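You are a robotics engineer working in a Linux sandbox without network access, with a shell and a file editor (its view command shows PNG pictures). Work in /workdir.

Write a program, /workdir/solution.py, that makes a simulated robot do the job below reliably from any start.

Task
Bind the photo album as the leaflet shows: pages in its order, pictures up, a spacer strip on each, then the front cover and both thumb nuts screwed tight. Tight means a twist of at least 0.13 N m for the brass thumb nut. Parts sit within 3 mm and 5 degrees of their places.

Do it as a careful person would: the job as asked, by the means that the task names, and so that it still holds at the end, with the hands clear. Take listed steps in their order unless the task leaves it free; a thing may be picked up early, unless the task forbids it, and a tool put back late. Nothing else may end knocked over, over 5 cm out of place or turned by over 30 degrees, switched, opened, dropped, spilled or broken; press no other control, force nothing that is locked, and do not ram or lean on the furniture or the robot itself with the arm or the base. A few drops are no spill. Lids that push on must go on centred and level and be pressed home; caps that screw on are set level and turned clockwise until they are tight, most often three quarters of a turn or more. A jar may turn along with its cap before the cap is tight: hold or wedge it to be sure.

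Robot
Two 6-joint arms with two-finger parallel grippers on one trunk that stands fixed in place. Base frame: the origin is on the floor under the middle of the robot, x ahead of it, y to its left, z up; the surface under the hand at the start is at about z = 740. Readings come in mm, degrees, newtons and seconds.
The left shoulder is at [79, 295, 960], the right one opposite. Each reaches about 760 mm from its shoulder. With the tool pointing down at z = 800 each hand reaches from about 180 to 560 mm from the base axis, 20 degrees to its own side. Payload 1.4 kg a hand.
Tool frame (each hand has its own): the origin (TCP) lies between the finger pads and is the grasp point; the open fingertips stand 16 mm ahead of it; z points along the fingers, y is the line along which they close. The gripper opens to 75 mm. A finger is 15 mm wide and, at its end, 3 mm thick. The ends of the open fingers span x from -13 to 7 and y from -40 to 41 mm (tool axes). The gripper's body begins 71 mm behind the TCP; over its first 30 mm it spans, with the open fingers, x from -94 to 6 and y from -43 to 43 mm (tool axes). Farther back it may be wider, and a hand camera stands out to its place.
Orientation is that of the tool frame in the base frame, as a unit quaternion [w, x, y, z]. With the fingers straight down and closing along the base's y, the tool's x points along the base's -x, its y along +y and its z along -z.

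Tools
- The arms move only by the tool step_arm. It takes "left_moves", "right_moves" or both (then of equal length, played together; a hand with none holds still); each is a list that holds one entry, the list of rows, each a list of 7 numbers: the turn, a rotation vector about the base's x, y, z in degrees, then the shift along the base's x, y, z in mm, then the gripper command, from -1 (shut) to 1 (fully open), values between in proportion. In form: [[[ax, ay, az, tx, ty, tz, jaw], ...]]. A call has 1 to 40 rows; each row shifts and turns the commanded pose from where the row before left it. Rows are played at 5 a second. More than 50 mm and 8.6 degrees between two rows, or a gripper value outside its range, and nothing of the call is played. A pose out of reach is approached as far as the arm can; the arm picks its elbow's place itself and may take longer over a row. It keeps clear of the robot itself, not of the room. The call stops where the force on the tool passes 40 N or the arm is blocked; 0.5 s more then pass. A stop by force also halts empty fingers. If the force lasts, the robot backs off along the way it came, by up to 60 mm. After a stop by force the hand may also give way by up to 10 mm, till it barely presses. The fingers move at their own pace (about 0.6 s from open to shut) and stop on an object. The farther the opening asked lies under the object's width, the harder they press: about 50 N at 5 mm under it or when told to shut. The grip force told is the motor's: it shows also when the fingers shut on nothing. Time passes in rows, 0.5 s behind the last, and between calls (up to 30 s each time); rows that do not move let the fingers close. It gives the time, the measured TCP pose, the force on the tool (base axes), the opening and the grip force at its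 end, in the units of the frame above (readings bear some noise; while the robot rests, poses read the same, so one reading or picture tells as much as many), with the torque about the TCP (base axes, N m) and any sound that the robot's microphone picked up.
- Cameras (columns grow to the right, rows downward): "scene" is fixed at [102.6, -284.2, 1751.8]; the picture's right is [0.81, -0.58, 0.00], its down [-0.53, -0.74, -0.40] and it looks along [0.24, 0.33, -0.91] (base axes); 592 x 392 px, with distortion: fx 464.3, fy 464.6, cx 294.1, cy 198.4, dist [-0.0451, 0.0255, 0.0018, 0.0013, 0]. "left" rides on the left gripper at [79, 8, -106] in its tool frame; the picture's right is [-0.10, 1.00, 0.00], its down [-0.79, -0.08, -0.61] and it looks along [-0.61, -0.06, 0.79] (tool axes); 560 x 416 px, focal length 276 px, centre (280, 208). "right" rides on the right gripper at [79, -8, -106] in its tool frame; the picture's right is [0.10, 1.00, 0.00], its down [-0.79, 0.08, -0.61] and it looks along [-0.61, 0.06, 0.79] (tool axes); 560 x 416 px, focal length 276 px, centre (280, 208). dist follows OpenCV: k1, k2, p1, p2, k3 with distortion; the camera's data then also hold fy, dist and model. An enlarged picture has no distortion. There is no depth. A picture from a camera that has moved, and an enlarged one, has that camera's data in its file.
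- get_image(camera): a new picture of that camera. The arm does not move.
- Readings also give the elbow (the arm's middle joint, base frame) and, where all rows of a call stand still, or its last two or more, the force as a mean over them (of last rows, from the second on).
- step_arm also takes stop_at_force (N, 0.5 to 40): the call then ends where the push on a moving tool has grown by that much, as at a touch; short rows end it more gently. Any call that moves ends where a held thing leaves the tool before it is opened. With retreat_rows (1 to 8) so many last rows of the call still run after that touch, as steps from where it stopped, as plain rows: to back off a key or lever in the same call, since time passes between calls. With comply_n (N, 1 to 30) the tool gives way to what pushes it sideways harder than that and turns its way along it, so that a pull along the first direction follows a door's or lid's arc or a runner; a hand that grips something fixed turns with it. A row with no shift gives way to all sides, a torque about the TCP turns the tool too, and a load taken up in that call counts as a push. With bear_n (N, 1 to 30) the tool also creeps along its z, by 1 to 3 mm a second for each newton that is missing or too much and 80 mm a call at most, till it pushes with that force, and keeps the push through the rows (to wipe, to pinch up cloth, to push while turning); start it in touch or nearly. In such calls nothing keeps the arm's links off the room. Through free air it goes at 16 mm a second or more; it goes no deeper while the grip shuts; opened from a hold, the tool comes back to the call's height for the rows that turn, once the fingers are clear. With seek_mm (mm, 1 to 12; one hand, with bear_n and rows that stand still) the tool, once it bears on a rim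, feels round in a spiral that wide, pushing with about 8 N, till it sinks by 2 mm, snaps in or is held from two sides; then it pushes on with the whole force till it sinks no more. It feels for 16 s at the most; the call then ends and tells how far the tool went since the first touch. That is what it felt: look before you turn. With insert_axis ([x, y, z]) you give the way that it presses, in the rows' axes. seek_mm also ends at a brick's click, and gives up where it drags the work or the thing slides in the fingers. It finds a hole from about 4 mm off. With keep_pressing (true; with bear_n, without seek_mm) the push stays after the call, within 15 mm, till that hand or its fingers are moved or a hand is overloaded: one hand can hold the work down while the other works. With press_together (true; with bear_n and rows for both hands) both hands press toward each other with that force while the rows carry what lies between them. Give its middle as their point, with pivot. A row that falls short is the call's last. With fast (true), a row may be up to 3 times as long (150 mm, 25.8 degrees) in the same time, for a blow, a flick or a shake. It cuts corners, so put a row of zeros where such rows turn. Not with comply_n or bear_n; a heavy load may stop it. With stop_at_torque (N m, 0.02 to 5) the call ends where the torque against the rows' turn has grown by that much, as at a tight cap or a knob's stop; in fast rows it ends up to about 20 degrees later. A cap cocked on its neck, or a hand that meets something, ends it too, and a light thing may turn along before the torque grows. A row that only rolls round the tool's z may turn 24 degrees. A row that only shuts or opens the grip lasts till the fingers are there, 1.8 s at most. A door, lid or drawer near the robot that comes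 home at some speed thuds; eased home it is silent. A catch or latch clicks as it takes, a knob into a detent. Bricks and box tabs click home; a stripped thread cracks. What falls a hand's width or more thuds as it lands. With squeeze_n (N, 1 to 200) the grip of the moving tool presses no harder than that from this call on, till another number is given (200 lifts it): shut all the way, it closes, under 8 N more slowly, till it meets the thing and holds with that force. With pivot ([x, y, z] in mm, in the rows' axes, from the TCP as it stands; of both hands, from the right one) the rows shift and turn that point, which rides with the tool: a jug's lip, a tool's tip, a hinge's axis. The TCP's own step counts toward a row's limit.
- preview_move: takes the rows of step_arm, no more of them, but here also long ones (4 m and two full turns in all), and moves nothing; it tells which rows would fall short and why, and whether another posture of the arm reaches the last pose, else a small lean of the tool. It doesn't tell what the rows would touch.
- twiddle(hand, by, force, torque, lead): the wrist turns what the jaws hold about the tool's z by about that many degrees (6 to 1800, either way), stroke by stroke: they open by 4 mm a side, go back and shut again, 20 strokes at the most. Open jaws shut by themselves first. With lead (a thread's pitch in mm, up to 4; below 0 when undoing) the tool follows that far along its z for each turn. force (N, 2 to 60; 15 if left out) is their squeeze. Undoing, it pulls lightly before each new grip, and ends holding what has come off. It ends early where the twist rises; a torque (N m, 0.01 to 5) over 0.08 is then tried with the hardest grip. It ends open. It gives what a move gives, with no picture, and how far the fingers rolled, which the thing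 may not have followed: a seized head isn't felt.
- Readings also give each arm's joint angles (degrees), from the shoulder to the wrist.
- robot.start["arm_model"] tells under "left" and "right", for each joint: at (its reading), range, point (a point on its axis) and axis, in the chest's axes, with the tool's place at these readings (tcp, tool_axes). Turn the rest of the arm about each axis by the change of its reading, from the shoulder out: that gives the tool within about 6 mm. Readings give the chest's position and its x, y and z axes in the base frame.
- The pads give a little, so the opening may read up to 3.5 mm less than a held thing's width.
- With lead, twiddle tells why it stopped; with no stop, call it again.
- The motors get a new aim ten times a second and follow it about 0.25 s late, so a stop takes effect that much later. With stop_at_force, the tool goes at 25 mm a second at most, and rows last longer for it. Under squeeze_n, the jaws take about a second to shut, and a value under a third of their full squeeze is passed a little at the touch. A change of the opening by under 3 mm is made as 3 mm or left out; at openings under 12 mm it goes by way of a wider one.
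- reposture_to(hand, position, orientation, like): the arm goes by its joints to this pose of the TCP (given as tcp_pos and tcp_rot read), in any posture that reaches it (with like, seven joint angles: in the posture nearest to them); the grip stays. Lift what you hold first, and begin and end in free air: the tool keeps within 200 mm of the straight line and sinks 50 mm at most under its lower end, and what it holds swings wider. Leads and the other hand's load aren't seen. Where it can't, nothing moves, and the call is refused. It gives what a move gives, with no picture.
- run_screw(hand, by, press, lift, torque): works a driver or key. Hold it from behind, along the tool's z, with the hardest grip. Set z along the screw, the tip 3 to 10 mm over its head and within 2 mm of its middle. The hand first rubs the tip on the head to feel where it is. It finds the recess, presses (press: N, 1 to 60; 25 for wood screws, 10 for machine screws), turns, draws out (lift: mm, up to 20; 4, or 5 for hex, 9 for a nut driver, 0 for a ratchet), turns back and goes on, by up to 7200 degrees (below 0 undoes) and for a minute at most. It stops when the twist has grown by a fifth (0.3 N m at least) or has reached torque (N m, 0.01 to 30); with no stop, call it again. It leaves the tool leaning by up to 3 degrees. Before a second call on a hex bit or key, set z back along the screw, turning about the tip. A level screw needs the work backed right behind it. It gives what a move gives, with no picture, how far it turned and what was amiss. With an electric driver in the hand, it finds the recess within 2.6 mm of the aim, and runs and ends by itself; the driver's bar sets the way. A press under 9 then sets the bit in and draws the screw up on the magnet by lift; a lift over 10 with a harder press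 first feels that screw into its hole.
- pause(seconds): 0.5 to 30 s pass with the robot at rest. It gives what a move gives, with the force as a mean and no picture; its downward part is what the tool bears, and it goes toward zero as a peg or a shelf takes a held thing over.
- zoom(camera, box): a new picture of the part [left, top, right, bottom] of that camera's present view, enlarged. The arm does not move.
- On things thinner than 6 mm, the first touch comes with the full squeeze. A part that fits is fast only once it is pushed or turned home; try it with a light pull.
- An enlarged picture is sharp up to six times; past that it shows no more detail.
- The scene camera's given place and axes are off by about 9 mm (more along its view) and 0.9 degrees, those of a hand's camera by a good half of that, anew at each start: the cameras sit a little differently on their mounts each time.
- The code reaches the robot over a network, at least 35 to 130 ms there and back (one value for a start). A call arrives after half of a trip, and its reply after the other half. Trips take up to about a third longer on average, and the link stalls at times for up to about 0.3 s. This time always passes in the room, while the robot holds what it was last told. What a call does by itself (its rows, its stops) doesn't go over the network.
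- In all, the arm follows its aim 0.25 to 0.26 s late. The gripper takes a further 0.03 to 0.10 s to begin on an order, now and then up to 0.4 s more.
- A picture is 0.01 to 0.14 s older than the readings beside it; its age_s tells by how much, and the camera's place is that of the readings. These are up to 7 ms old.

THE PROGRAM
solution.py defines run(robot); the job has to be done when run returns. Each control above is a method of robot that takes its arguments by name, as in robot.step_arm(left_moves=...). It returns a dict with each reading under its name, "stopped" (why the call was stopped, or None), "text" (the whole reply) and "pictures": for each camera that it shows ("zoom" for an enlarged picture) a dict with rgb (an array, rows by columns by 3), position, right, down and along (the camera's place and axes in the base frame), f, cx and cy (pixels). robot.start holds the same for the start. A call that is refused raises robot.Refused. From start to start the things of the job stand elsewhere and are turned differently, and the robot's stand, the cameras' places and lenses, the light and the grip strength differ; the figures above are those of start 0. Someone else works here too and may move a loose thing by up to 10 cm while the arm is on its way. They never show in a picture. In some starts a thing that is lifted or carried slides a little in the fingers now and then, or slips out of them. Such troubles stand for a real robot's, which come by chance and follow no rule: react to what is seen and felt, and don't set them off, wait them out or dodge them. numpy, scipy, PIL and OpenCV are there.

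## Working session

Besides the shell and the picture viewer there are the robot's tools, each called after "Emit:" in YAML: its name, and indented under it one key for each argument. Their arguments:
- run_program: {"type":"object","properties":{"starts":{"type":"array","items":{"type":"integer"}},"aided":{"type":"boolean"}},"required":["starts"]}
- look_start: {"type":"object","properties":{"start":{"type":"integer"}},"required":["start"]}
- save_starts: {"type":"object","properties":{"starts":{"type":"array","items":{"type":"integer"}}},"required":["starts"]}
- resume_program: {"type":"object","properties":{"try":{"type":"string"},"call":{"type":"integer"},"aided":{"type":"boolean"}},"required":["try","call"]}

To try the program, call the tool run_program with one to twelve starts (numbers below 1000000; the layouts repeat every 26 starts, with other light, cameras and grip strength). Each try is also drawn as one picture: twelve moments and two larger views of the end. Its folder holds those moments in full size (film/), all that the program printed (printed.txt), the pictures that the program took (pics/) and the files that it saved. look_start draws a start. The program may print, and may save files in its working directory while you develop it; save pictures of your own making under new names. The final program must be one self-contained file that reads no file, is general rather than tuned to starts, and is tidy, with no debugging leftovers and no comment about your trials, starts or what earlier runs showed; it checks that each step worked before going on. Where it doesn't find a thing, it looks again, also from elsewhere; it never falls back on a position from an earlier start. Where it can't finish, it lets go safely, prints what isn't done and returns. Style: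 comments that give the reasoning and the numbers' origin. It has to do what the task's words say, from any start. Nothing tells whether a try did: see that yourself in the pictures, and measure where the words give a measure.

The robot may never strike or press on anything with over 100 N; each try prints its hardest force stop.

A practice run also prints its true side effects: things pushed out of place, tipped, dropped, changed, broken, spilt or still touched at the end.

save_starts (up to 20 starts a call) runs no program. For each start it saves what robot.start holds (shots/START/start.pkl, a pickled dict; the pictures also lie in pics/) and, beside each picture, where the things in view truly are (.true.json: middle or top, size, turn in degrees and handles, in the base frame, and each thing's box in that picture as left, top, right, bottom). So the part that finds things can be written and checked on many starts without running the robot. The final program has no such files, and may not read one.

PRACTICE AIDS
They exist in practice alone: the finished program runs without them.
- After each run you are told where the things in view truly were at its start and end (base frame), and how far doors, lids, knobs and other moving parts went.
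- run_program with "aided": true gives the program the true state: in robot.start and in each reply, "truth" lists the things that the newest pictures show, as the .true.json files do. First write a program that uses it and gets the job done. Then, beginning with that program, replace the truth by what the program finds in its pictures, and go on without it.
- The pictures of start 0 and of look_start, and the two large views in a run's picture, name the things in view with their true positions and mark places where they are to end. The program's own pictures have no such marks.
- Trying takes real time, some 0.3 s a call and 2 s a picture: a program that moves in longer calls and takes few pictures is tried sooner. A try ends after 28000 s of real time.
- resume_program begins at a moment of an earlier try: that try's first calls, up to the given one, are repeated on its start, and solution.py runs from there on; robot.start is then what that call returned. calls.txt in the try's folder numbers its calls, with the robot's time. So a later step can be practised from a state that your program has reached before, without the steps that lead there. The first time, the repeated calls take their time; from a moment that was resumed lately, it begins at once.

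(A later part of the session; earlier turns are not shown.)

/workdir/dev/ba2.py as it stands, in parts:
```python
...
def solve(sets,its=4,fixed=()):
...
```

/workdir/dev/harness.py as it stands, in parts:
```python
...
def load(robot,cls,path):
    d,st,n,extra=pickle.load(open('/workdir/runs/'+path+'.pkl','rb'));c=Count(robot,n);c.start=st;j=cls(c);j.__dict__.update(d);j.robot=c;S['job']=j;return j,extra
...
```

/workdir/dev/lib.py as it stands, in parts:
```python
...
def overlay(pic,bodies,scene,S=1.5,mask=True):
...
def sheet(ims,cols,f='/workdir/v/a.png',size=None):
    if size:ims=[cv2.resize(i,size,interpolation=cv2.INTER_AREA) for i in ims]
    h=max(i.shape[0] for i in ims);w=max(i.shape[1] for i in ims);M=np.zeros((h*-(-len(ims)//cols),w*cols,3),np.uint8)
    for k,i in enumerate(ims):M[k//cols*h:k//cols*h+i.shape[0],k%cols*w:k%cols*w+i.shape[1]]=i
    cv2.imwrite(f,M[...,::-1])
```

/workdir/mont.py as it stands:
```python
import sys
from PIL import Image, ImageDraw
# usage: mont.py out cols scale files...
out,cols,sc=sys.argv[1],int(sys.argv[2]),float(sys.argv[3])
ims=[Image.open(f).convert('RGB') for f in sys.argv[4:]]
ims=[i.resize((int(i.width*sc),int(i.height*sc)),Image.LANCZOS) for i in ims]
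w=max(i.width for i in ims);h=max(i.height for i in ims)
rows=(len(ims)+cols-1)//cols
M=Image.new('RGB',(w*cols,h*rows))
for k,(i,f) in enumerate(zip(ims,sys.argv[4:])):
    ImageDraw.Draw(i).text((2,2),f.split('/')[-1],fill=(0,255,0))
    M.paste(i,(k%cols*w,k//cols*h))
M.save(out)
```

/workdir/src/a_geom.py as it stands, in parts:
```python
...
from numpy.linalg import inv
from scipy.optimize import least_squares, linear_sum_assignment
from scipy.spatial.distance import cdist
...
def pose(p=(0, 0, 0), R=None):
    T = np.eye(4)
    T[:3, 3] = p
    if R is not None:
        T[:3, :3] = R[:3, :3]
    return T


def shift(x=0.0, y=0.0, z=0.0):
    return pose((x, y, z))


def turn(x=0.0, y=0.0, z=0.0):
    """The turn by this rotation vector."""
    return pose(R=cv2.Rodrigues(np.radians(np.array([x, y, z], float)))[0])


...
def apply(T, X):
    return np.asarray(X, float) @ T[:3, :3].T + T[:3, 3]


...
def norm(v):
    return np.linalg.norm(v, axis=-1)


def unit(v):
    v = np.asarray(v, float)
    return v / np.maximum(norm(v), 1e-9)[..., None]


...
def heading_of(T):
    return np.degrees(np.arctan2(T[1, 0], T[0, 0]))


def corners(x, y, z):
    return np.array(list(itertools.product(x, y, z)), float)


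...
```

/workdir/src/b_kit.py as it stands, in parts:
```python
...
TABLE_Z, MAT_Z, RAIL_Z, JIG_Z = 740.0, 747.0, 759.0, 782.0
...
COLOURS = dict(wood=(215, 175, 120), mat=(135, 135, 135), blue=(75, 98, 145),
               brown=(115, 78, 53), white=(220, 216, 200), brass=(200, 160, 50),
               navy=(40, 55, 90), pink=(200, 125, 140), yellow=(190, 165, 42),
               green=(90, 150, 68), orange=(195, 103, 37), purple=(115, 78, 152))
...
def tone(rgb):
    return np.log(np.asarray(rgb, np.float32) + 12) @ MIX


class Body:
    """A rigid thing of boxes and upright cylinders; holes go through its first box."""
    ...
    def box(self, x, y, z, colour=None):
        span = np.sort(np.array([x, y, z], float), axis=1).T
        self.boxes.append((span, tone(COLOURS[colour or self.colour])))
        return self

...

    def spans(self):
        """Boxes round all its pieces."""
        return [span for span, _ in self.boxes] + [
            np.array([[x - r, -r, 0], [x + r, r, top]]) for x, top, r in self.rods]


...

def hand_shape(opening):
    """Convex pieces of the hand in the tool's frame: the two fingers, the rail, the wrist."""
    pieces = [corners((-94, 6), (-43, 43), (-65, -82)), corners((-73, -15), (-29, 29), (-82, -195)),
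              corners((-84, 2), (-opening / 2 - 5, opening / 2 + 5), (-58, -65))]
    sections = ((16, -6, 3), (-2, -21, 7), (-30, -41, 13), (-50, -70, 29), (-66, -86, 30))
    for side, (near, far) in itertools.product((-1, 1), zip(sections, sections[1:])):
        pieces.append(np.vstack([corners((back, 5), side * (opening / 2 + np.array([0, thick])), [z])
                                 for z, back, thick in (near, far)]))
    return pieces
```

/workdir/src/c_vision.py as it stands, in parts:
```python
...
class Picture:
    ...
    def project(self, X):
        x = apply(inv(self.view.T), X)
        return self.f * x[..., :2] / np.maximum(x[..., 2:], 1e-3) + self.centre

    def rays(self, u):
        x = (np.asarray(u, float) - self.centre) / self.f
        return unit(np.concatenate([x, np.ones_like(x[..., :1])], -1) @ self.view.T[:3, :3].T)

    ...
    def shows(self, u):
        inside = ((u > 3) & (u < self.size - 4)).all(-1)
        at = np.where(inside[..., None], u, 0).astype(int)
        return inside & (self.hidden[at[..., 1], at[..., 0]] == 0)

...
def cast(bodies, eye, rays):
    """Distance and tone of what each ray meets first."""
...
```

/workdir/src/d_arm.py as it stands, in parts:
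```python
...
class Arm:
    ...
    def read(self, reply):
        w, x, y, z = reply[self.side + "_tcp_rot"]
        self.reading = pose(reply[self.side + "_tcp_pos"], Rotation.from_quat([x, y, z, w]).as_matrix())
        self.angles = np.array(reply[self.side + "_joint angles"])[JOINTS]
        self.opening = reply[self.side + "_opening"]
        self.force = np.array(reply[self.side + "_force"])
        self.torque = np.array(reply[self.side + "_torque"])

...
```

Emit:
run_program:
  starts: [0,3,13,19,21,8]
  aided: true

```text
start 0: the program ran to its end; ended at 56 s after 30 calls; force stops 0; side effects: none; picture: runs/024_start0/film.png
truly, at the start (base frame, mm): pink album page middle [480.0, -216.0, 826.0], turned 90.0 degrees; brown spacer strip middle [455.0, 300.0, 760.0], turned -90.0 degrees; yellow album page middle [330.0, -146.0, 826.0], turned 90.0 degrees; brown spacer strip middle [455.0, 240.0, 760.0], turned -90.0 degrees; green album page middle [480.0, -286.0, 826.0], turned 90.0 degrees; brown spacer strip middle [455.0, 180.0, 760.0], turned -90.0 degrees; orange album page middle [480.0, -146.0, 826.0], turned 90.0 degrees; brown spacer strip middle [320.0, 305.0, 760.0], turned -90.0 degrees; purple album page middle [330.0, -216.0, 826.0], turned 90.0 degrees; brown spacer strip middle [320.0, 250.0, 760.0], turned -90.0 degrees; album front cover middle [330.0, -290.0, 826.0], turned -51.0 degrees; brass thumb nut middle [304.0, 193.0, 752.0], turned 75.0 degrees; brass thumb nut middle [293.0, 138.0, 752.0], turned -109.0 degrees; album back cover middle [435.0, 45.0, 802.0], turned -90.0 degrees; bookbinding project board middle [405.0, 0.0, 762.0], turned -90.0 degrees; keepsake box middle [415.0, -735.0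, 755.0], turned -90.0 degrees
truly, at the end (base frame, mm): pink album page middle [480.0, -216.0, 826.0], turned 90.0 degrees; brown spacer strip middle [455.0, 300.0, 760.0], turned -90.0 degrees; yellow album page middle [330.0, -146.0, 826.0], turned 90.0 degrees; brown spacer strip middle [455.0, 240.0, 760.0], turned -90.0 degrees; green album page middle [480.0, -286.0, 826.0], turned 90.0 degrees; brown spacer strip middle [455.0, 180.0, 760.0], turned -90.0 degrees; orange album page middle [480.0, -146.0, 826.0], turned 90.0 degrees; brown spacer strip middle [320.0, 305.0, 760.0], turned -90.0 degrees; purple album page middle [330.0, -216.0, 826.0], turned 90.0 degrees; brown spacer strip middle [320.0, 250.0, 760.0], turned -90.0 degrees; album front cover middle [330.0, -290.0, 826.0], turned -51.0 degrees; brass thumb nut middle [304.0, 193.0, 752.0], turned 75.0 degrees; brass thumb nut middle [293.0, 138.0, 752.0], turned -109.0 degrees; album back cover middle [435.0, 45.0, 802.0], turned -90.0 degrees; bookbinding project board middle [405.0, 0.0, 762.0], turned -90.0 degrees; photo album leaflet middle [718.0, 40.0, 873.0], turned -94.0 degrees

start 3: the program ran to its end; ended at 62 s after 33 calls; force stops 0; side effects: none; picture: runs/024_start3/film.png
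truly, at the start (base frame, mm): pink album page middle [480.0, -165.0, 826.0], turned 90.0 degrees; brown spacer strip middle [455.0, 350.0, 760.0], turned -90.0 degrees; yellow album page middle [330.0, -96.0, 826.0], turned 90.0 degrees; brown spacer strip middle [455.0, 290.0, 760.0], turned -90.0 degrees; green album page middle [480.0, -235.0, 826.0], turned 90.0 degrees; brown spacer strip middle [455.0, 230.0, 760.0], turned -90.0 degrees; orange album page middle [480.0, -95.0, 826.0], turned 90.0 degrees; brown spacer strip middle [320.0, 355.0, 760.0], turned -90.0 degrees; purple album page middle [330.0, -166.0, 826.0], turned 90.0 degrees; brown spacer strip middle [320.0, 300.0, 760.0], turned -90.0 degrees; album front cover middle [330.0, -240.0, 826.0], turned -49.0 degrees; brass thumb nut middle [305.0, 235.0, 752.0], turned 90.0 degrees; brass thumb nut middle [318.0, 161.0, 752.0], turned -103.0 degrees; album back cover middle [435.0, 95.0, 802.0], turned -90.0 degrees; bookbinding project board middle [405.0, 50.0, 762.0], turned -90.0 degrees; folded red t-shirt middle [451.0, -687.0, 775.0], turned -89.0 degrees
truly, at the end (base frame, mm): pink album page middle [480.0, -165.0, 826.0], turned 90.0 degrees; brown spacer strip middle [455.0, 350.0, 760.0], turned -90.0 degrees; yellow album page middle [330.0, -96.0, 826.0], turned 90.0 degrees; brown spacer strip middle [455.0, 290.0, 760.0], turned -90.0 degrees; green album page middle [480.0, -235.0, 826.0], turned 90.0 degrees; brown spacer strip middle [455.0, 230.0, 760.0], turned -90.0 degrees; orange album page middle [480.0, -95.0, 826.0], turned 90.0 degrees; brown spacer strip middle [320.0, 355.0, 760.0], turned -90.0 degrees; purple album page middle [330.0, -166.0, 826.0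], turned 90.0 degrees; brown spacer strip middle [320.0, 300.0, 760.0], turned -90.0 degrees; album front cover middle [330.0, -240.0, 826.0], turned -49.0 degrees; brass thumb nut middle [305.0, 235.0, 752.0], turned 90.0 degrees; brass thumb nut middle [318.0, 161.0, 752.0], turned -103.0 degrees; album back cover middle [435.0, 95.0, 802.0], turned -90.0 degrees; bookbinding project board middle [405.0, 50.0, 762.0], turned -90.0 degrees; photo album leaflet middle [733.0, -7.0, 873.0], turned -104.0 degrees

start 13: the program ran to its end; ended at 59 s after 30 calls; force stops 0; side effects: none; picture: runs/024_start13/film.png
truly, at the start (base frame, mm): pink album page middle [530.0, -266.0, 826.0], turned 90.0 degrees; brown spacer strip middle [505.0, 250.0, 760.0], turned -90.0 degrees; yellow album page middle [380.0, -196.0, 826.0], turned 90.0 degrees; brown spacer strip middle [505.0, 190.0, 760.0], turned -90.0 degrees; green album page middle [530.0, -336.0, 826.0], turned 90.0 degrees; brown spacer strip middle [505.0, 130.0, 760.0], turned -90.0 degrees; orange album page middle [530.0, -196.0, 826.0], turned 90.0 degrees; brown spacer strip middle [370.0, 255.0, 760.0], turned -90.0 degrees; purple album page middle [380.0, -266.0, 826.0], turned 90.0 degrees; brown spacer strip middle [370.0, 200.0, 760.0], turned -90.0 degrees; album front cover middle [380.0, -340.0, 826.0], turned -50.0 degrees; brass thumb nut middle [355.0, 135.0, 752.0], turned 90.0 degrees; brass thumb nut middle [355.0, 75.0, 752.0], turned 90.0 degrees; album back cover middle [485.0, -5.0, 802.0], turned -90.0 degrees; bookbinding project board middle [455.0, -50.0, 762.0], turned -90.0 degrees
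truly, at the end (base frame, mm): pink album page middle [530.0, -266.0, 826.0], turned 90.0 degrees; brown spacer strip middle [505.0, 250.0, 760.0], turned -90.0 degrees; yellow album page middle [380.0, -196.0, 826.0], turned 90.0 degrees; green album page middle [530.0, -336.0, 826.0], turned 90.0 degrees; orange album page middle [530.0, -196.0, 826.0], turned 90.0 degrees; brown spacer strip middle [370.0, 255.0, 760.0], turned -90.0 degrees; purple album page middle [380.0, -266.0, 826.0], turned 90.0 degrees; brown spacer strip middle [370.0, 200.0, 760.0], turned -90.0 degrees; album front cover middle [380.0, -340.0, 826.0], turned -50.0 degrees; brass thumb nut middle [355.0, 135.0, 752.0], turned 90.0 degrees; album back cover middle [485.0, -5.0, 802.0], turned -90.0 degrees; bookbinding project board middle [455.0, -50.0, 762.0], turned -90.0 degrees; photo album leaflet middle [762.0, 71.0, 873.0], turned -96.0 degrees; folded red t-shirt middle [500.0, -787.0, 775.0], turned -89.0 degrees

start 19: the program ran to its end; ended at 28 s after 15 calls; force stops 0; side effects: none; picture: runs/024_start19/film.png
truly, at the start (base frame, mm): pink album page middle [530.0, -115.0, 826.0], turned 90.0 degrees; brown spacer strip middle [505.0, 400.0, 760.0], turned -90.0 degrees; yellow album page middle [380.0, -46.0, 826.0], turned 90.0 degrees; brown spacer strip middle [505.0, 340.0, 760.0], turned -90.0 degrees; green album page middle [530.0, -185.0, 826.0], turned 90.0 degrees; brown spacer strip middle [505.0, 280.0, 760.0], turned -90.0 degrees; orange album page middle [530.0, -45.0, 826.0], turned 90.0 degrees; brown spacer strip middle [370.0, 405.0, 760.0], turned -90.0 degrees; purple album page middle [380.0, -116.0, 826.0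], turned 90.0 degrees; brown spacer strip middle [370.0, 350.0, 760.0], turned -90.0 degrees; album front cover middle [380.0, -190.0, 826.0], turned -50.0 degrees; brass thumb nut middle [355.0, 285.0, 752.0], turned 90.0 degrees; brass thumb nut middle [355.0, 225.0, 752.0], turned 90.0 degrees; album back cover middle [485.0, 145.0, 802.0], turned -90.0 degrees; bookbinding project board middle [455.0, 100.0, 762.0], turned -90.0 degrees; keepsake box middle [465.0, -635.0, 755.0], turned -90.0 degrees
truly, at the end (base frame, mm): pink album page middle [530.0, -115.0, 826.0], turned 90.0 degrees; brown spacer strip middle [505.0, 400.0, 760.0], turned -90.0 degrees; yellow album page middle [380.0, -46.0, 826.0], turned 90.0 degrees; brown spacer strip middle [505.0, 340.0, 760.0], turned -90.0 degrees; green album page middle [530.0, -185.0, 826.0], turned 90.0 degrees; brown spacer strip middle [505.0, 280.0, 760.0], turned -90.0 degrees; orange album page middle [530.0, -45.0, 826.0], turned 90.0 degrees; brown spacer strip middle [370.0, 405.0, 760.0], turned -90.0 degrees; purple album page middle [380.0, -116.0, 826.0], turned 90.0 degrees; brown spacer strip middle [370.0, 350.0, 760.0], turned -90.0 degrees; album front cover middle [380.0, -190.0, 826.0], turned -50.0 degrees; brass thumb nut middle [355.0, 285.0, 752.0], turned 90.0 degrees; brass thumb nut middle [355.0, 225.0, 752.0], turned 90.0 degrees; album back cover middle [485.0, 145.0, 802.0], turned -90.0 degrees; bookbinding project board middle [455.0, 100.0, 762.0], turned -90.0 degrees; photo album leaflet middle [778.0, 202.0, 873.0], turned -90.0 degrees
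FAILED Trouble('no place for the right camera to look from')

start 21: the program ran to its end; ended at 59 s after 30 calls; force stops 0; side effects: none; picture: runs/024_start21/film.png
truly, at the start (base frame, mm): pink album page middle [580.0, -165.0, 826.0], turned 90.0 degrees; brown spacer strip middle [555.0, 350.0, 760.0], turned -90.0 degrees; yellow album page middle [430.0, -96.0, 826.0], turned 90.0 degrees; brown spacer strip middle [555.0, 290.0, 760.0], turned -90.0 degrees; green album page middle [580.0, -235.0, 826.0], turned 90.0 degrees; brown spacer strip middle [555.0, 230.0, 760.0], turned -90.0 degrees; orange album page middle [580.0, -95.0, 826.0], turned 90.0 degrees; brown spacer strip middle [420.0, 355.0, 760.0], turned -90.0 degrees; purple album page middle [430.0, -166.0, 826.0], turned 90.0 degrees; brown spacer strip middle [420.0, 300.0, 760.0], turned -90.0 degrees; album front cover middle [430.0, -240.0, 826.0], turned -50.0 degrees; brass thumb nut middle [405.0, 235.0, 752.0], turned 90.0 degrees; brass thumb nut middle [405.0, 175.0, 752.0], turned 90.0 degrees; album back cover middle [535.0, 95.0, 802.0], turned -90.0 degrees; bookbinding project board middle [505.0, 50.0, 762.0], turned -90.0 degrees; keepsake box middle [515.0, -685.0, 755.0], turned -90.0 degrees
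truly, at the end (base frame, mm): pink album page middle [580.0, -165.0, 826.0], turned 90.0 degrees; brown spacer strip middle [555.0, 350.0, 760.0], turned -90.0 degrees; yellow album page middle [430.0, -96.0, 826.0], turned 90.0 degrees; brown spacer strip middle [555.0, 290.0, 760.0], turned -90.0 degrees; green album page middle [580.0, -235.0, 826.0], turned 90.0 degrees; brown spacer strip middle [555.0, 230.0, 760.0], turned -90.0 degrees; orange album page middle [580.0, -95.0, 826.0], turned 90.0 degrees; brown spacer strip middle [420.0, 355.0, 760.0], turned -90.0 degrees; purple album page middle [430.0, -166.0, 826.0], turned 90.0 degrees; brown spacer strip middle [420.0, 300.0, 760.0], turned -90.0 degrees; album front cover middle [430.0, -240.0, 826.0], turned -50.0 degrees; brass thumb nut middle [405.0, 235.0, 752.0], turned 90.0 degrees; brass thumb nut middle [405.0, 175.0, 752.0], turned 90.0 degrees; album back cover middle [535.0, 95.0, 802.0], turned -90.0 degrees; bookbinding project board middle [505.0, 50.0, 762.0], turned -90.0 degrees; photo album leaflet middle [822.0, 79.0, 873.0], turned -83.0 degrees

start 8: the program ran to its end; ended at 60 s after 30 calls; force stops 0; side effects: none; picture: runs/024_start8/film.png
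truly, at the start (base frame, mm): pink album page middle [580.0, -315.0, 826.0], turned 90.0 degrees; brown spacer strip middle [555.0, 200.0, 760.0], turned -90.0 degrees; yellow album page middle [430.0, -246.0, 826.0], turned 90.0 degrees; brown spacer strip middle [555.0, 140.0, 760.0], turned -90.0 degrees; green album page middle [580.0, -385.0, 826.0], turned 90.0 degrees; brown spacer strip middle [555.0, 80.0, 760.0], turned -90.0 degrees; orange album page middle [580.0, -245.0, 826.0], turned 90.0 degrees; brown spacer strip middle [420.0, 205.0, 760.0], turned -90.0 degrees; purple album page middle [430.0, -316.0, 826.0], turned 90.0 degrees; brown spacer strip middle [420.0, 150.0, 760.0], turned -90.0 degrees; album front cover middle [430.0, -390.0, 826.0], turned -50.0 degrees; brass thumb nut middle [405.0, 85.0, 752.0], turned 90.0 degrees; brass thumb nut middle [405.0, 25.0, 752.0], turned 90.0 degrees
truly, at the end (base frame, mm): pink album page middle [580.0, -315.0, 826.0], turned 90.0 degrees; brown spacer strip middle [555.0, 200.0, 760.0], turned -90.0 degrees; yellow album page middle [430.0, -246.0, 826.0], turned 90.0 degrees; brown spacer strip middle [555.0, 140.0, 760.0], turned -90.0 degrees; green album page middle [580.0, -385.0, 826.0], turned 90.0 degrees; brown spacer strip middle [555.0, 80.0, 760.0], turned -90.0 degrees; orange album page middle [580.0, -245.0, 826.0], turned 90.0 degrees; brown spacer strip middle [420.0, 205.0, 760.0], turned -90.0 degrees; purple album page middle [430.0, -316.0, 826.0], turned 90.0 degrees; brown spacer strip middle [420.0, 150.0, 760.0], turned -90.0 degrees; album front cover middle [430.0, -390.0, 826.0], turned -50.0 degrees; brass thumb nut middle [405.0, 85.0, 752.0], turned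 90.0 degrees; brass thumb nut middle [405.0, 25.0, 752.0], turned 90.0 degrees; album back cover middle [535.0, -55.0, 802.0], turned -90.0 degrees; bookbinding project board middle [505.0, -100.0, 762.0], turned -90.0 degrees; photo album leaflet middle [836.0, -93.0, 873.0], turned -76.0 degrees
```

```bash
cd /workdir/dev; for s in 0 3 13 21 8; do grep -c spot ../runs/024_start$s/log.txt; grep -E '^[0-9] [0-9] ' ../runs/024_start$s/log.txt | sed 's/array//g' | cut -c1-200; done; python - <<'EOF'
from harness import *
ims=[]
for s in(0,3,13,21,8):
    P=pickle.load(open(f'../runs/024_start{s}/leaf.pkl','rb'));ims+=[overlay(P[0],[],[],1)]
ims.append(P[1].rgb)
sheet(ims,3)
EOF
```

```text
14
5 2 {'orange': ([  45., -196.]), 'pink': ([  45., -266.]), 'green': ([  46., -336.]), 'yellow': ([-106., -196.]), 'purple': ([-105., -266.]), 'navy': ([-106., -336.])}
23
5 2 {'orange': ([  45., -196.]), 'pink': ([  45., -266.]), 'green': ([  46., -336.]), 'yellow': ([-106., -196.]), 'purple': ([-105., -266.]), 'navy': ([-106., -336.])}
8
5 2 {'orange': ([  45., -196.]), 'pink': ([  45., -266.]), 'green': ([  45., -336.]), 'yellow': ([-106., -196.]), 'purple': ([-106., -266.]), 'navy': ([-106., -336.])}
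14
5 2 {'orange': ([  45., -196.]), 'pink': ([  45., -266.]), 'green': ([  46., -336.]), 'yellow': ([-105., -196.]), 'purple': ([-105., -266.]), 'navy': ([-105., -336.])}
13
5 2 {'orange': ([  45., -196.]), 'pink': ([  45., -266.]), 'green': ([  45., -336.]), 'yellow': ([-106., -196.]), 'purple': ([-105., -266.]), 'navy': ([-105., -336.])}
```

View /workdir/v/a.png

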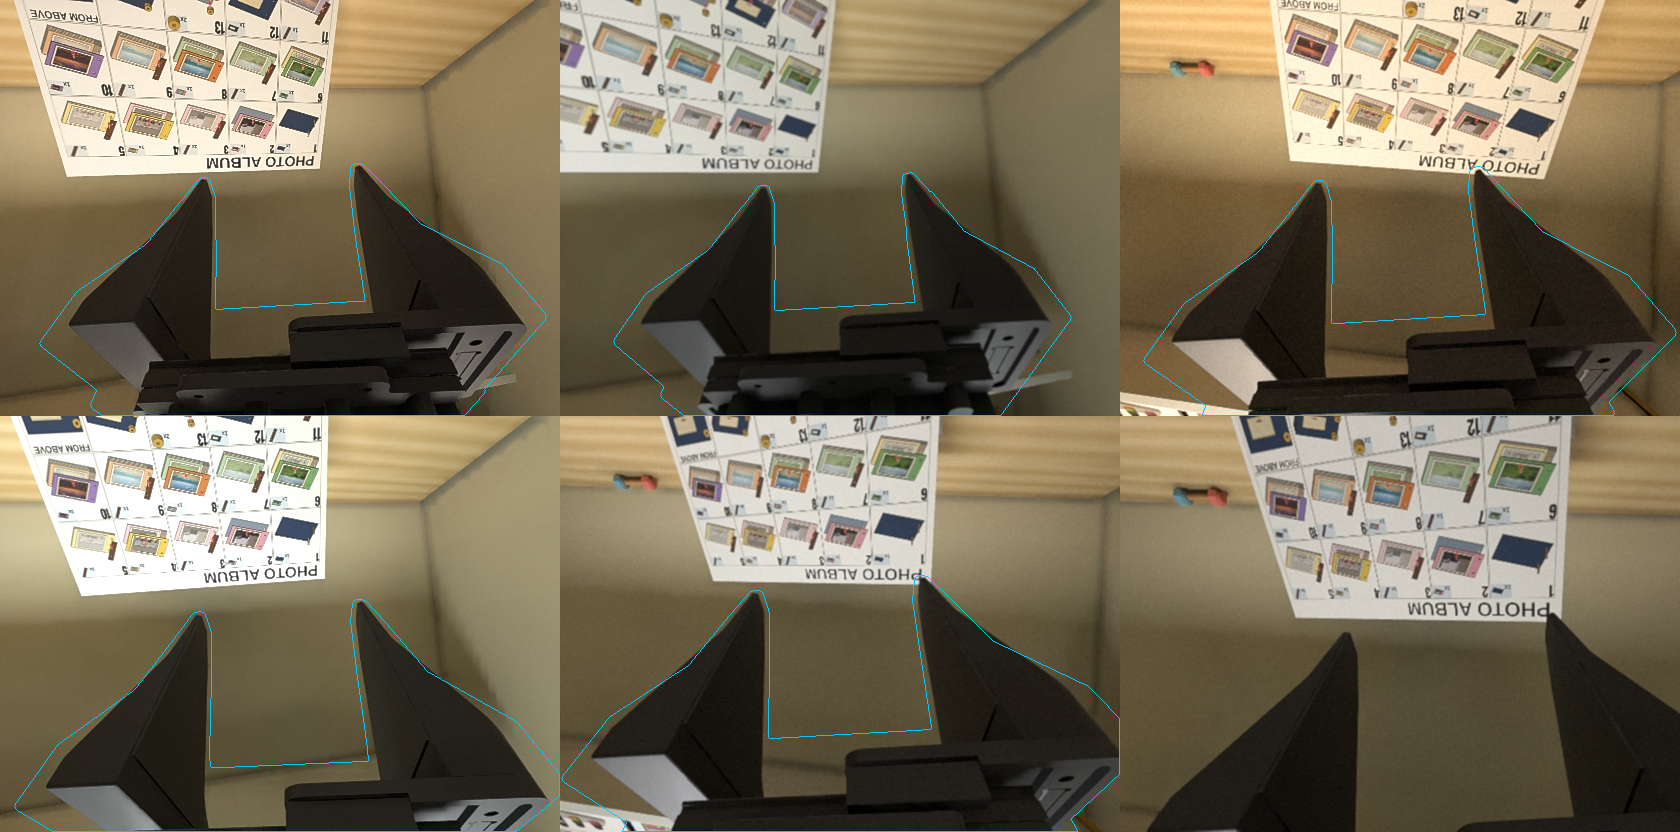

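```bash
cd /workdir/dev; cat > t.py <<'EOF'
from harness import *
import harness
ims=[]
TR={0:(283,-5,-4),3:(298,-102,-14),13:(277,76,-6),21:(287,-16,7),8:(301,-38,14)}
print([l for l in open('../runs/024_start0/log.txt') if 'photo' in l])
P=pickle.load(open(f'../runs/024_start21/leaf.pkl','rb'))
def tri(us):
    A=np.zeros((3,3));b=np.zeros(3)
    for p,u in us:
        d=p.rays(u);M=np.eye(3)-np.outer(d,d);A+=M;b+=M@p.view.T[:3,3]
    return np.linalg.solve(A,b)
from scipy.optimize import differential_evolution
for s,t in TR.items():
    P=pickle.load(open(f'../runs/024_start{s}/leaf.pkl','rb'));P=[P[0],P[2]]
    W=[cv2.GaussianBlur(np.log(p.rgb[...,2].astype('f4')+12),(0,0),1) for p in P]
    def geo(x):return shift(x[0],x[1],x[6])@turn(z=x[2])@turn(y=x[3])
    tt=np.linspace(0,1,40)
    def rim(w,h,m):
        return np.vstack([np.c_[0*tt,(tt-.5)*w,0*tt+h+m],np.c_[0*tt,(tt-.5)*w,0*tt-m],np.c_[0*tt,0*tt+w/2+m,tt*h],np.c_[0*tt,0*tt-w/2-m,tt*h]])
    def cost(x):
        c=0
        for p,w in zip(P,W):
            a,b=(p.project(apply(geo(x),rim(x[4],x[5],m))).astype('f4') for m in(-3,3));ok=p.shows(a)&p.shows(b)
            c-=(np.clip(cv2.remap(w,a[None],None,1)-cv2.remap(w,b[None],None,1),-.5,.5)[0]*ok).sum()
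        return c
    r=differential_evolution(cost,[(t[0]-110,t[0]-30),(t[1]-30,t[1]+30),(t[2]-1,t[2]+1),(10,40),(330,460),(250,330),(738,748)],seed=0,maxiter=120,tol=1e-3,polish=False);x=r.x;print(s,x,r.fun)
    g=np.stack(np.meshgrid(np.linspace(.5,-.5,600)*x[4],np.linspace(1,0,430)*x[5]),-1)
    X=apply(geo(x),np.concatenate([0*g[...,:1],g],-1))
    ims.append(cv2.remap(P[0].rgb,P[0].project(X).astype('f4'),None,2))
ims.append(cv2.remap(P[1].rgb,P[1].project(X).astype('f4'),None,2))
sheet(ims,3)
EOF
time python t.py
```

```text
["[('photo ', [718.0, 40.0, 873.0], -94.0, 0, [740.0, 1005.0])] [-418.17  -48.45    0.  ]\n"]
0 [185.98   2.14  -4.46  29.99 419.61 300.18 747.99] -110.62086486816406
3 [203.91 -81.17 -13.79  30.16 421.95 300.01 747.92] -79.83355712890625
13 [182.    85.48  -6.35  29.42 420.51 297.52 747.68] -73.38540649414062
21 [191.01 -28.2    7.01  29.93 420.66 300.07 747.81] -119.36585998535156
8 [207.78 -58.99  13.6   30.25 419.82 299.25 746.02] -106.97920989990234
real	0m21.426s
user	0m21.520s
sys	0m0.080s
```

View /workdir/v/a.png

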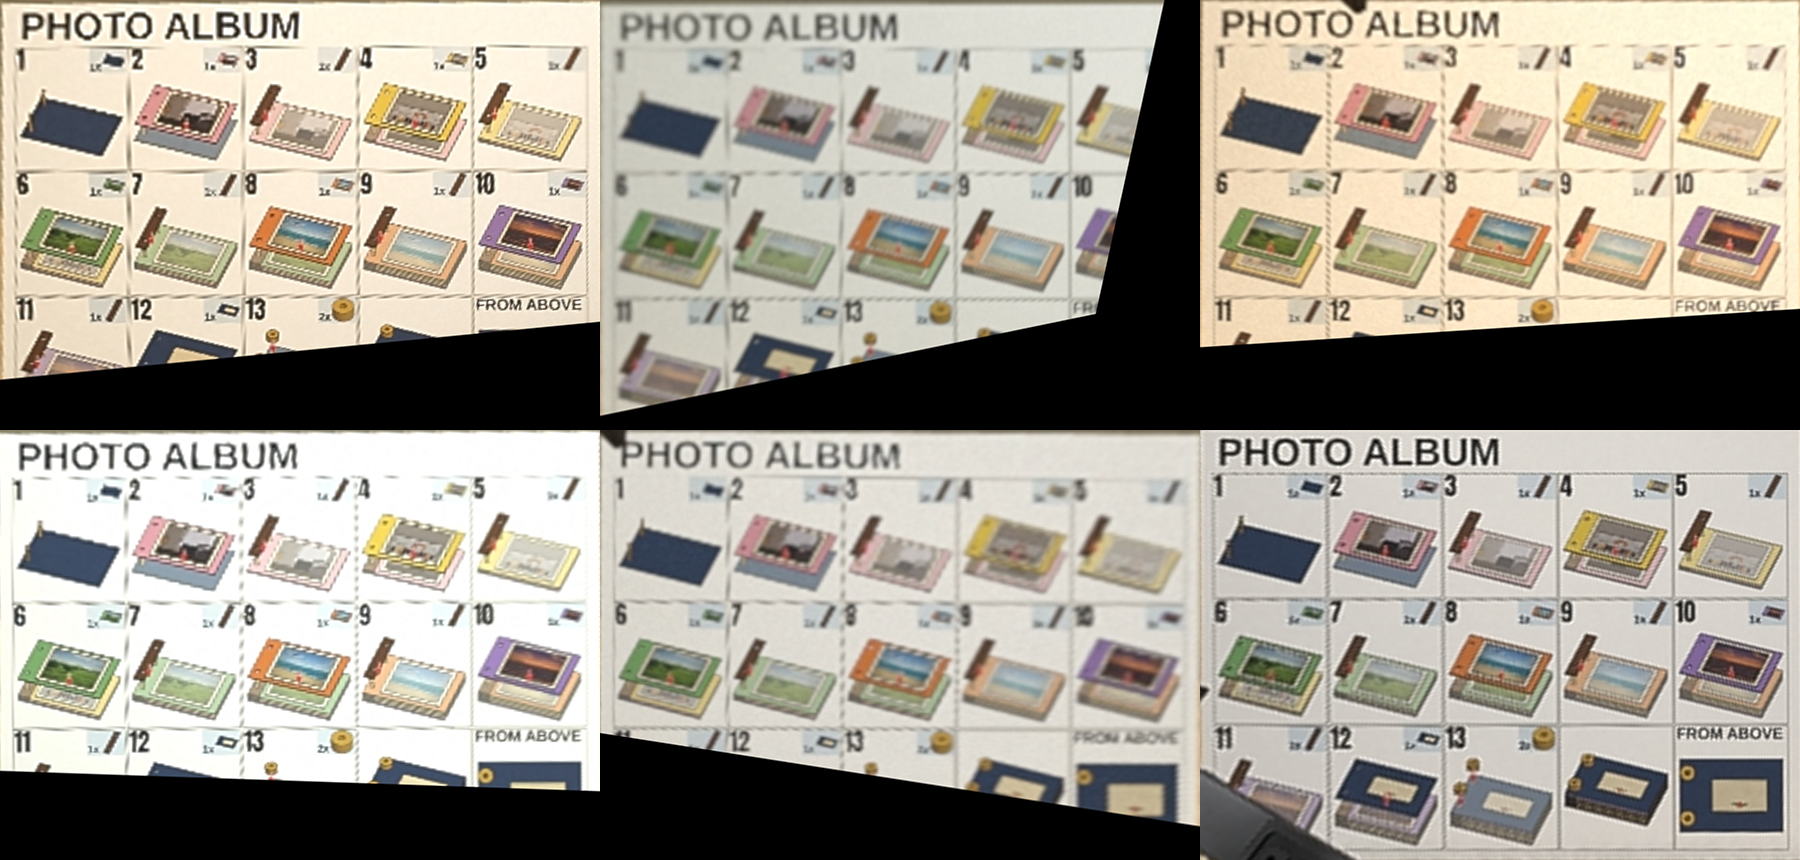

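```bash
cd /workdir/runs; for s in 0 3 13 21 8; do grep spot 024_start$s/log.txt | sed 's/spot spacer strip/S/; s/spot thumb nut/N/' | awk '{gsub(/[\[\]]/," "); printf "%s(%d,%d,%s)%s ", $1,$2,$3,$5,$6}'; echo; done; grep -h "'board', 'back" 024_start*/fits.txt | awk '{printf "%s ", $6}' | tr -d '['; cd ..; python mont.py v/a.png 3 .66 $(for s in 0 3 13 19 21 8; do ls runs/024_start$s/o/* | sed -n 7p; done)
```

```text
S(19,195,0)0.91 S(-6,79,0)0.55 S(19,135,0)0.88 S(19,255,0)0.86 S(11,-208,70)0.28 S(-106,-183,0)0.44 S(-106,-208,0)0.38 S(-46,-307,95)0.0 S(-142,-346,90)0.0 S(-124,-294,110)0.0 N(-142,93,0)0.82 N(-131,148,0)0.68 S(-115,259,0)0.8 S(-115,204,0)0.83 
S(19,195,0)0.91 S(-6,78,0)0.58 S(19,135,0)0.9 S(19,255,0)0.81 S(-106,-181,0)0.42 S(-106,-208,0)0.17 S(5,-224,90)0.32 S(-40,-375,95)0.0 S(19,-219,70)0.25 S(-48,-289,95)0.0 N(-117,66,0)0.82 N(-130,139,0)0.55 N(-34,-420,0)0.0 N(145,-85,0)0.0 N(190,-165,0)0.0 N(181,33,0)0.0 N(188,102,0)0.0 N(190,-100,0)0.05 N(-38,-362,0)0.0 N(183,52,0)0.0 S(-115,259,0)0.75 S(-115,204,0)0.78 N(-130,140,0)0.82 
S(-4,78,0)0.59 S(-115,205,0)0.87 S(-115,260,0)0.88 S(19,255,0)0.85 S(19,195,0)0.9 S(19,135,0)0.87 N(-129,139,0)0.68 N(-129,80,0)0.77 
S(19,195,0)0.88 S(-6,79,0)0.55 S(19,135,0)0.88 S(20,255,0)0.9 S(40,-278,105)0.0 S(15,-301,105)0.17 S(-106,-182,0)0.38 S(-142,-344,90)0.0 S(-44,-314,95)0.0 S(10,-184,0)0.16 N(-130,80,0)0.77 N(-129,141,0)0.64 S(-115,259,0)0.82 S(-115,205,0)0.8 
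S(-9,80,0)0.52 S(48,-380,105)0.0 S(19,195,0)0.88 S(19,255,0)0.87 S(18,135,0)0.87 S(50,-286,110)0.0 S(22,-294,110)0.12 S(80,-380,110)0.0 S(-249,-354,90)0.19 S(-115,205,0)0.79 N(-129,140,0)0.71 N(-130,80,0)0.74 S(-115,259,0)0.75 
0.91 0.84 0.87 0.94 0.81 0.87 0.81 0.85 0.87 0.94 0.84 0.91 0.94 0. 0. 0.66 0.89 0.89 0.95 0.78 0.83 0.83 0.84 0.84 0.96 0.83 0.94 0.93 0. 0. 0.87 0.83 0.87 0.94 0.81 0.87 0.81 0.88 0.76 0.83 0.86 0.94 0.78 0.87 0.82 0.87 0.89 0.85 0.85 0.94 0.95 0. 0. 0.76 0.87 0.86 0.94 0.76 0.87 0.79 0.88 0.9 0.94 0.94 0.86 0.95 0. 0. 0.66 0.9 0.9 0.9 0.77 0.8 0.88 0.87 0.91 0.96 0.83 0.86 0.92 0. 0. 
```

View /workdir/v/a.png

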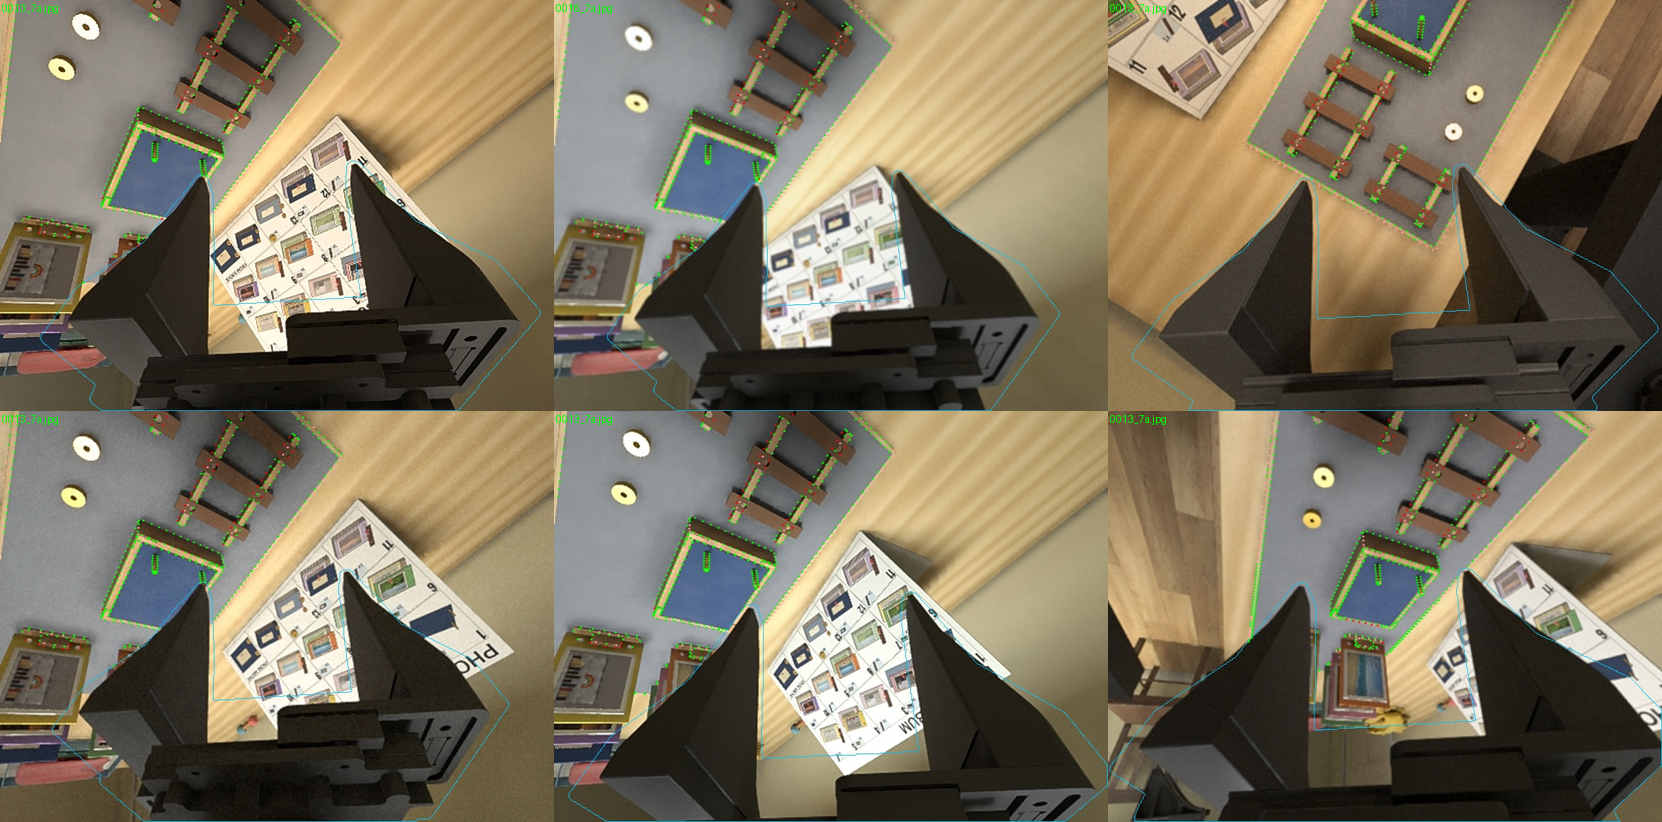

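```bash
cd /workdir; python - <<'EOF'
def sub(f,a,b):
    s=open(f).read();assert a in s,(f,a);open(f,'w').write(s.replace(a,b,1))
sub('src/a_geom.py','from scipy.optimize import least_squares, linear_sum_assignment','from scipy.optimize import differential_evolution, least_squares, linear_sum_assignment, linprog')
sub('src/b_kit.py','''def hand_shape(''','''def leaflet_pose(x, y, heading):
    """The leaflet leans back by 30 degrees on its stand; its origin is its lower edge's middle."""
    return shift(x, y, 749) @ turn(z=heading) @ turn(y=30)


def make_leaflet(T):
    return Body("leaflet", T, "white").box((0, 3), (-210, 210), (0, 297))       # an A3 sheet


def hand_shape(''')
sub('src/b_kit.py','''    def spans(self):''','''    def distance(self, X):
        """How far points are from the boxes round its pieces (< 0: inside)."""
        spans = np.array(self.spans())
        beyond = abs(apply(inv(self.T), X)[..., None, :] - spans.mean(1)) - np.ptp(spans, axis=1) / 2
        return (norm(np.maximum(beyond, 0)) + np.minimum(beyond.max(-1), 0)).min(-1)

    def spans(self):''')
open('src/e_find.py','a').write('''

def settle(part, scene):
    """Let a part down onto what lies under it: the lowest plane that clears all of that."""
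    low, high = part.spans()[0]
    middle = (low + high) / 2 * (1, 1, 0)
    sole = corners(np.linspace(low[0], high[0], 28), np.linspace(low[1], high[1], 7), [0]) - middle
    sole = sole[norm(sole) <= high[0]] if part.rods else sole
    flat = shift(*apply(part.T, middle)[:2]) @ turn(z=heading_of(part.T))
    far_above = apply(flat, (0, 0, 5e4))
    ground = np.maximum(TABLE_Z, 5e4 - cast(scene, far_above, unit(apply(flat, sole + (0, 0, MAT_Z)) - far_above))[0])
    a, b, z = linprog([0, 0, 1], -(sole + (0, 0, 1)), -ground, bounds=[(-1, 1), (-1, 1), (0, None)]).x
    part.T = flat @ shift(z=z) @ turn(*np.degrees(np.arctan([b, -a]))) @ pose(-middle)


def find_leaflet(pictures):
    """The pose at which the leaflet's rim has white paper inside and wall or table outside."""
    def rim(margin):
        y, z = np.linspace(-210, 210, 40), np.linspace(0, 297, 30)
        return np.vstack([corners([0], y, (-margin, 297 + margin)), corners([0], (-210 - margin, 210 + margin), z)])

    # Wood and wall are yellowish, so the paper stands out best in the blue channel.
    blues = [cv2.GaussianBlur(np.log(p.rgb[..., 2] + np.float32(12)), (0, 0), 1) for p in pictures]
    rims = np.array([rim(margin) for margin in (-3, -6, 3, 9)])

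    def misfit(place):
        X, contrast = apply(leaflet_pose(*place), rims), 0
        for picture, blue in zip(pictures, blues):
            u = picture.project(X).astype(np.float32)
            level = cv2.remap(blue, u, None, cv2.INTER_LINEAR)
            contrast += (np.clip(level[:2] - level[2:], -0.4, 0.4) * picture.shows(u).all(0)).sum()
        return -contrast

    behind_the_board = [(140, 300), (-250, 250), (-30, 30)]
    best = min((differential_evolution(misfit, behind_the_board, popsize=40, seed=seed, polish=False)
                for seed in range(3)), key=lambda result: result.fun)
    return leaflet_pose(*best.x)
''')
EOF
cat > dev/t.py <<'EOF'
from harness import *
for s in (0,3,13,21,8):
    P=pickle.load(open(f'../runs/024_start{s}/leaf.pkl','rb'))
    for Q in([P[2]],[P[0]],[P[0],P[2]]):
        t=time.time();T=find_leaflet(Q);print(s,T[:2,3],round(heading_of(T),1),round(time.time()-t,1),end=' ')
        out=[]
        for k in (1,3,5,7,9):
            r,c=divmod(k,5);X=apply(T,np.array([0,185.5-80.4*c,227-86.2*r])+np.linspace(-1,1,9)[:,None]*(0,-4.5,9))
            p=Q[0];u=p.project(X).round().astype(int);u2=p.project(apply(T,corners([0],range(-190,-20,10),[282]))).round().astype(int);u2=u2[p.shows(u2)]
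            if not p.shows(u).all() or not len(u2):continue
            h=(np.median(tone(p.rgb[u[:,1],u[:,0]]),0)-np.median(tone(p.rgb[u2[:,1],u2[:,0]]),0))[1:];out.append(f'{np.degrees(np.arctan2(h[1],h[0])):.0f}/{norm(h):.1f}')
        print(*out)
h=tone([COLOURS[c] for c in('pink','yellow','green','orange','purple')]);print(np.degrees(np.arctan2(h[:,2],h[:,1])))
EOF
cd dev; python t.py
```

```text
0 [187.66   3.76] -4.5 1.5 15/0.7 81/1.7 135/0.7 58/1.7 -55/0.6
0 [187.86  -1.15] -3.9 1.0 20/0.7 81/1.8 128/0.7 58/1.9 -47/0.6
0 [187.41   2.46] -4.5 1.8 21/0.7 80/1.7 122/0.6 56/1.7 -47/0.6
3 [206.99 -81.88] -13.9 1.3 18/0.6 88/1.4 137/0.8 58/1.5 -56/0.5
3 [214.44 -81.26] -13.3 1.1 20/0.3 78/0.0 135/0.3 47/0.2 90/0.0
3 [206.58 -81.24] -13.8 1.8 17/0.6 80/1.3 136/0.6 57/1.6 -58/0.6
13 [183.69  89.17] -6.2 1.1 -29/0.1 -101/0.2 -10/0.2
13 [180.43  86.45] -6.7 1.2 21/0.7 77/1.6 120/0.6 55/1.8 -40/0.6
13 [181.45  86.73] -6.5 1.9 24/0.7 77/1.5 115/0.6 55/1.7 -39/0.6
21 [193.01 -25.92] 6.8 1.5 16/0.6 82/1.7 136/0.6 57/1.6 -54/0.6
21 [189.17 -30.4 ] 7.8 1.1 20/0.6 83/1.8 136/0.8 60/1.8 -55/0.6
21 [192.66 -27.41] 6.8 1.9 21/0.6 82/1.7 136/0.8 57/1.6 -54/0.5
8 [207.74 -58.85] 13.3 1.4 12/0.6 81/1.4 141/0.6 54/1.4 -59/0.6
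8 [209.16 -56.92] 13.3 1.1 18/0.3 78/0.8 137/0.5 50/0.8 -56/0.5
8 [208.35 -58.3 ] 13.4 1.9 16/0.5 80/1.3 137/0.5 54/1.4 -56/0.6
[ 14.68  83.98 134.29  62.87 -51.17]
```

```bash
cd /workdir; grep -n "def " src/e_find.py src/b_kit.py | head -40; ls runs | tail -3
```

```text
src/e_find.py:5:def find_fingertips(arm):
src/e_find.py:18:def blobs(mask, least):
src/e_find.py:25:def rectangle(X):
src/e_find.py:31:def guess_boards(picture):
src/e_find.py:41:def guess_places(picture, part, level, area, scene, cast_of_light):
src/e_find.py:57:    def unlike(a, b):       # shade may darken a thing a lot, but little brightens it
src/e_find.py:81:def settle(part, scene):
src/e_find.py:94:def find_leaflet(pictures):
src/e_find.py:96:    def rim(margin):
src/e_find.py:104:    def misfit(place):
src/b_kit.py:25:def tone(rgb):
src/b_kit.py:32:    def __init__(self, name, T, colour="wood", thickness=0.0):
src/b_kit.py:36:    def box(self, x, y, z, colour=None):
src/b_kit.py:41:    def punch(self):
src/b_kit.py:46:    def distance(self, X):
src/b_kit.py:52:    def spans(self):
src/b_kit.py:58:def make_board():
src/b_kit.py:76:def make_sheet(colour, T):
src/b_kit.py:83:def make_spacer(T):
src/b_kit.py:87:def make_nut(T):
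src/b_kit.py:94:def make_album():
src/b_kit.py:102:def leaflet_pose(x, y, heading):
src/b_kit.py:107:def make_leaflet(T):
src/b_kit.py:111:def hand_shape(opening):
024_start21
024_start3
024_start8
```

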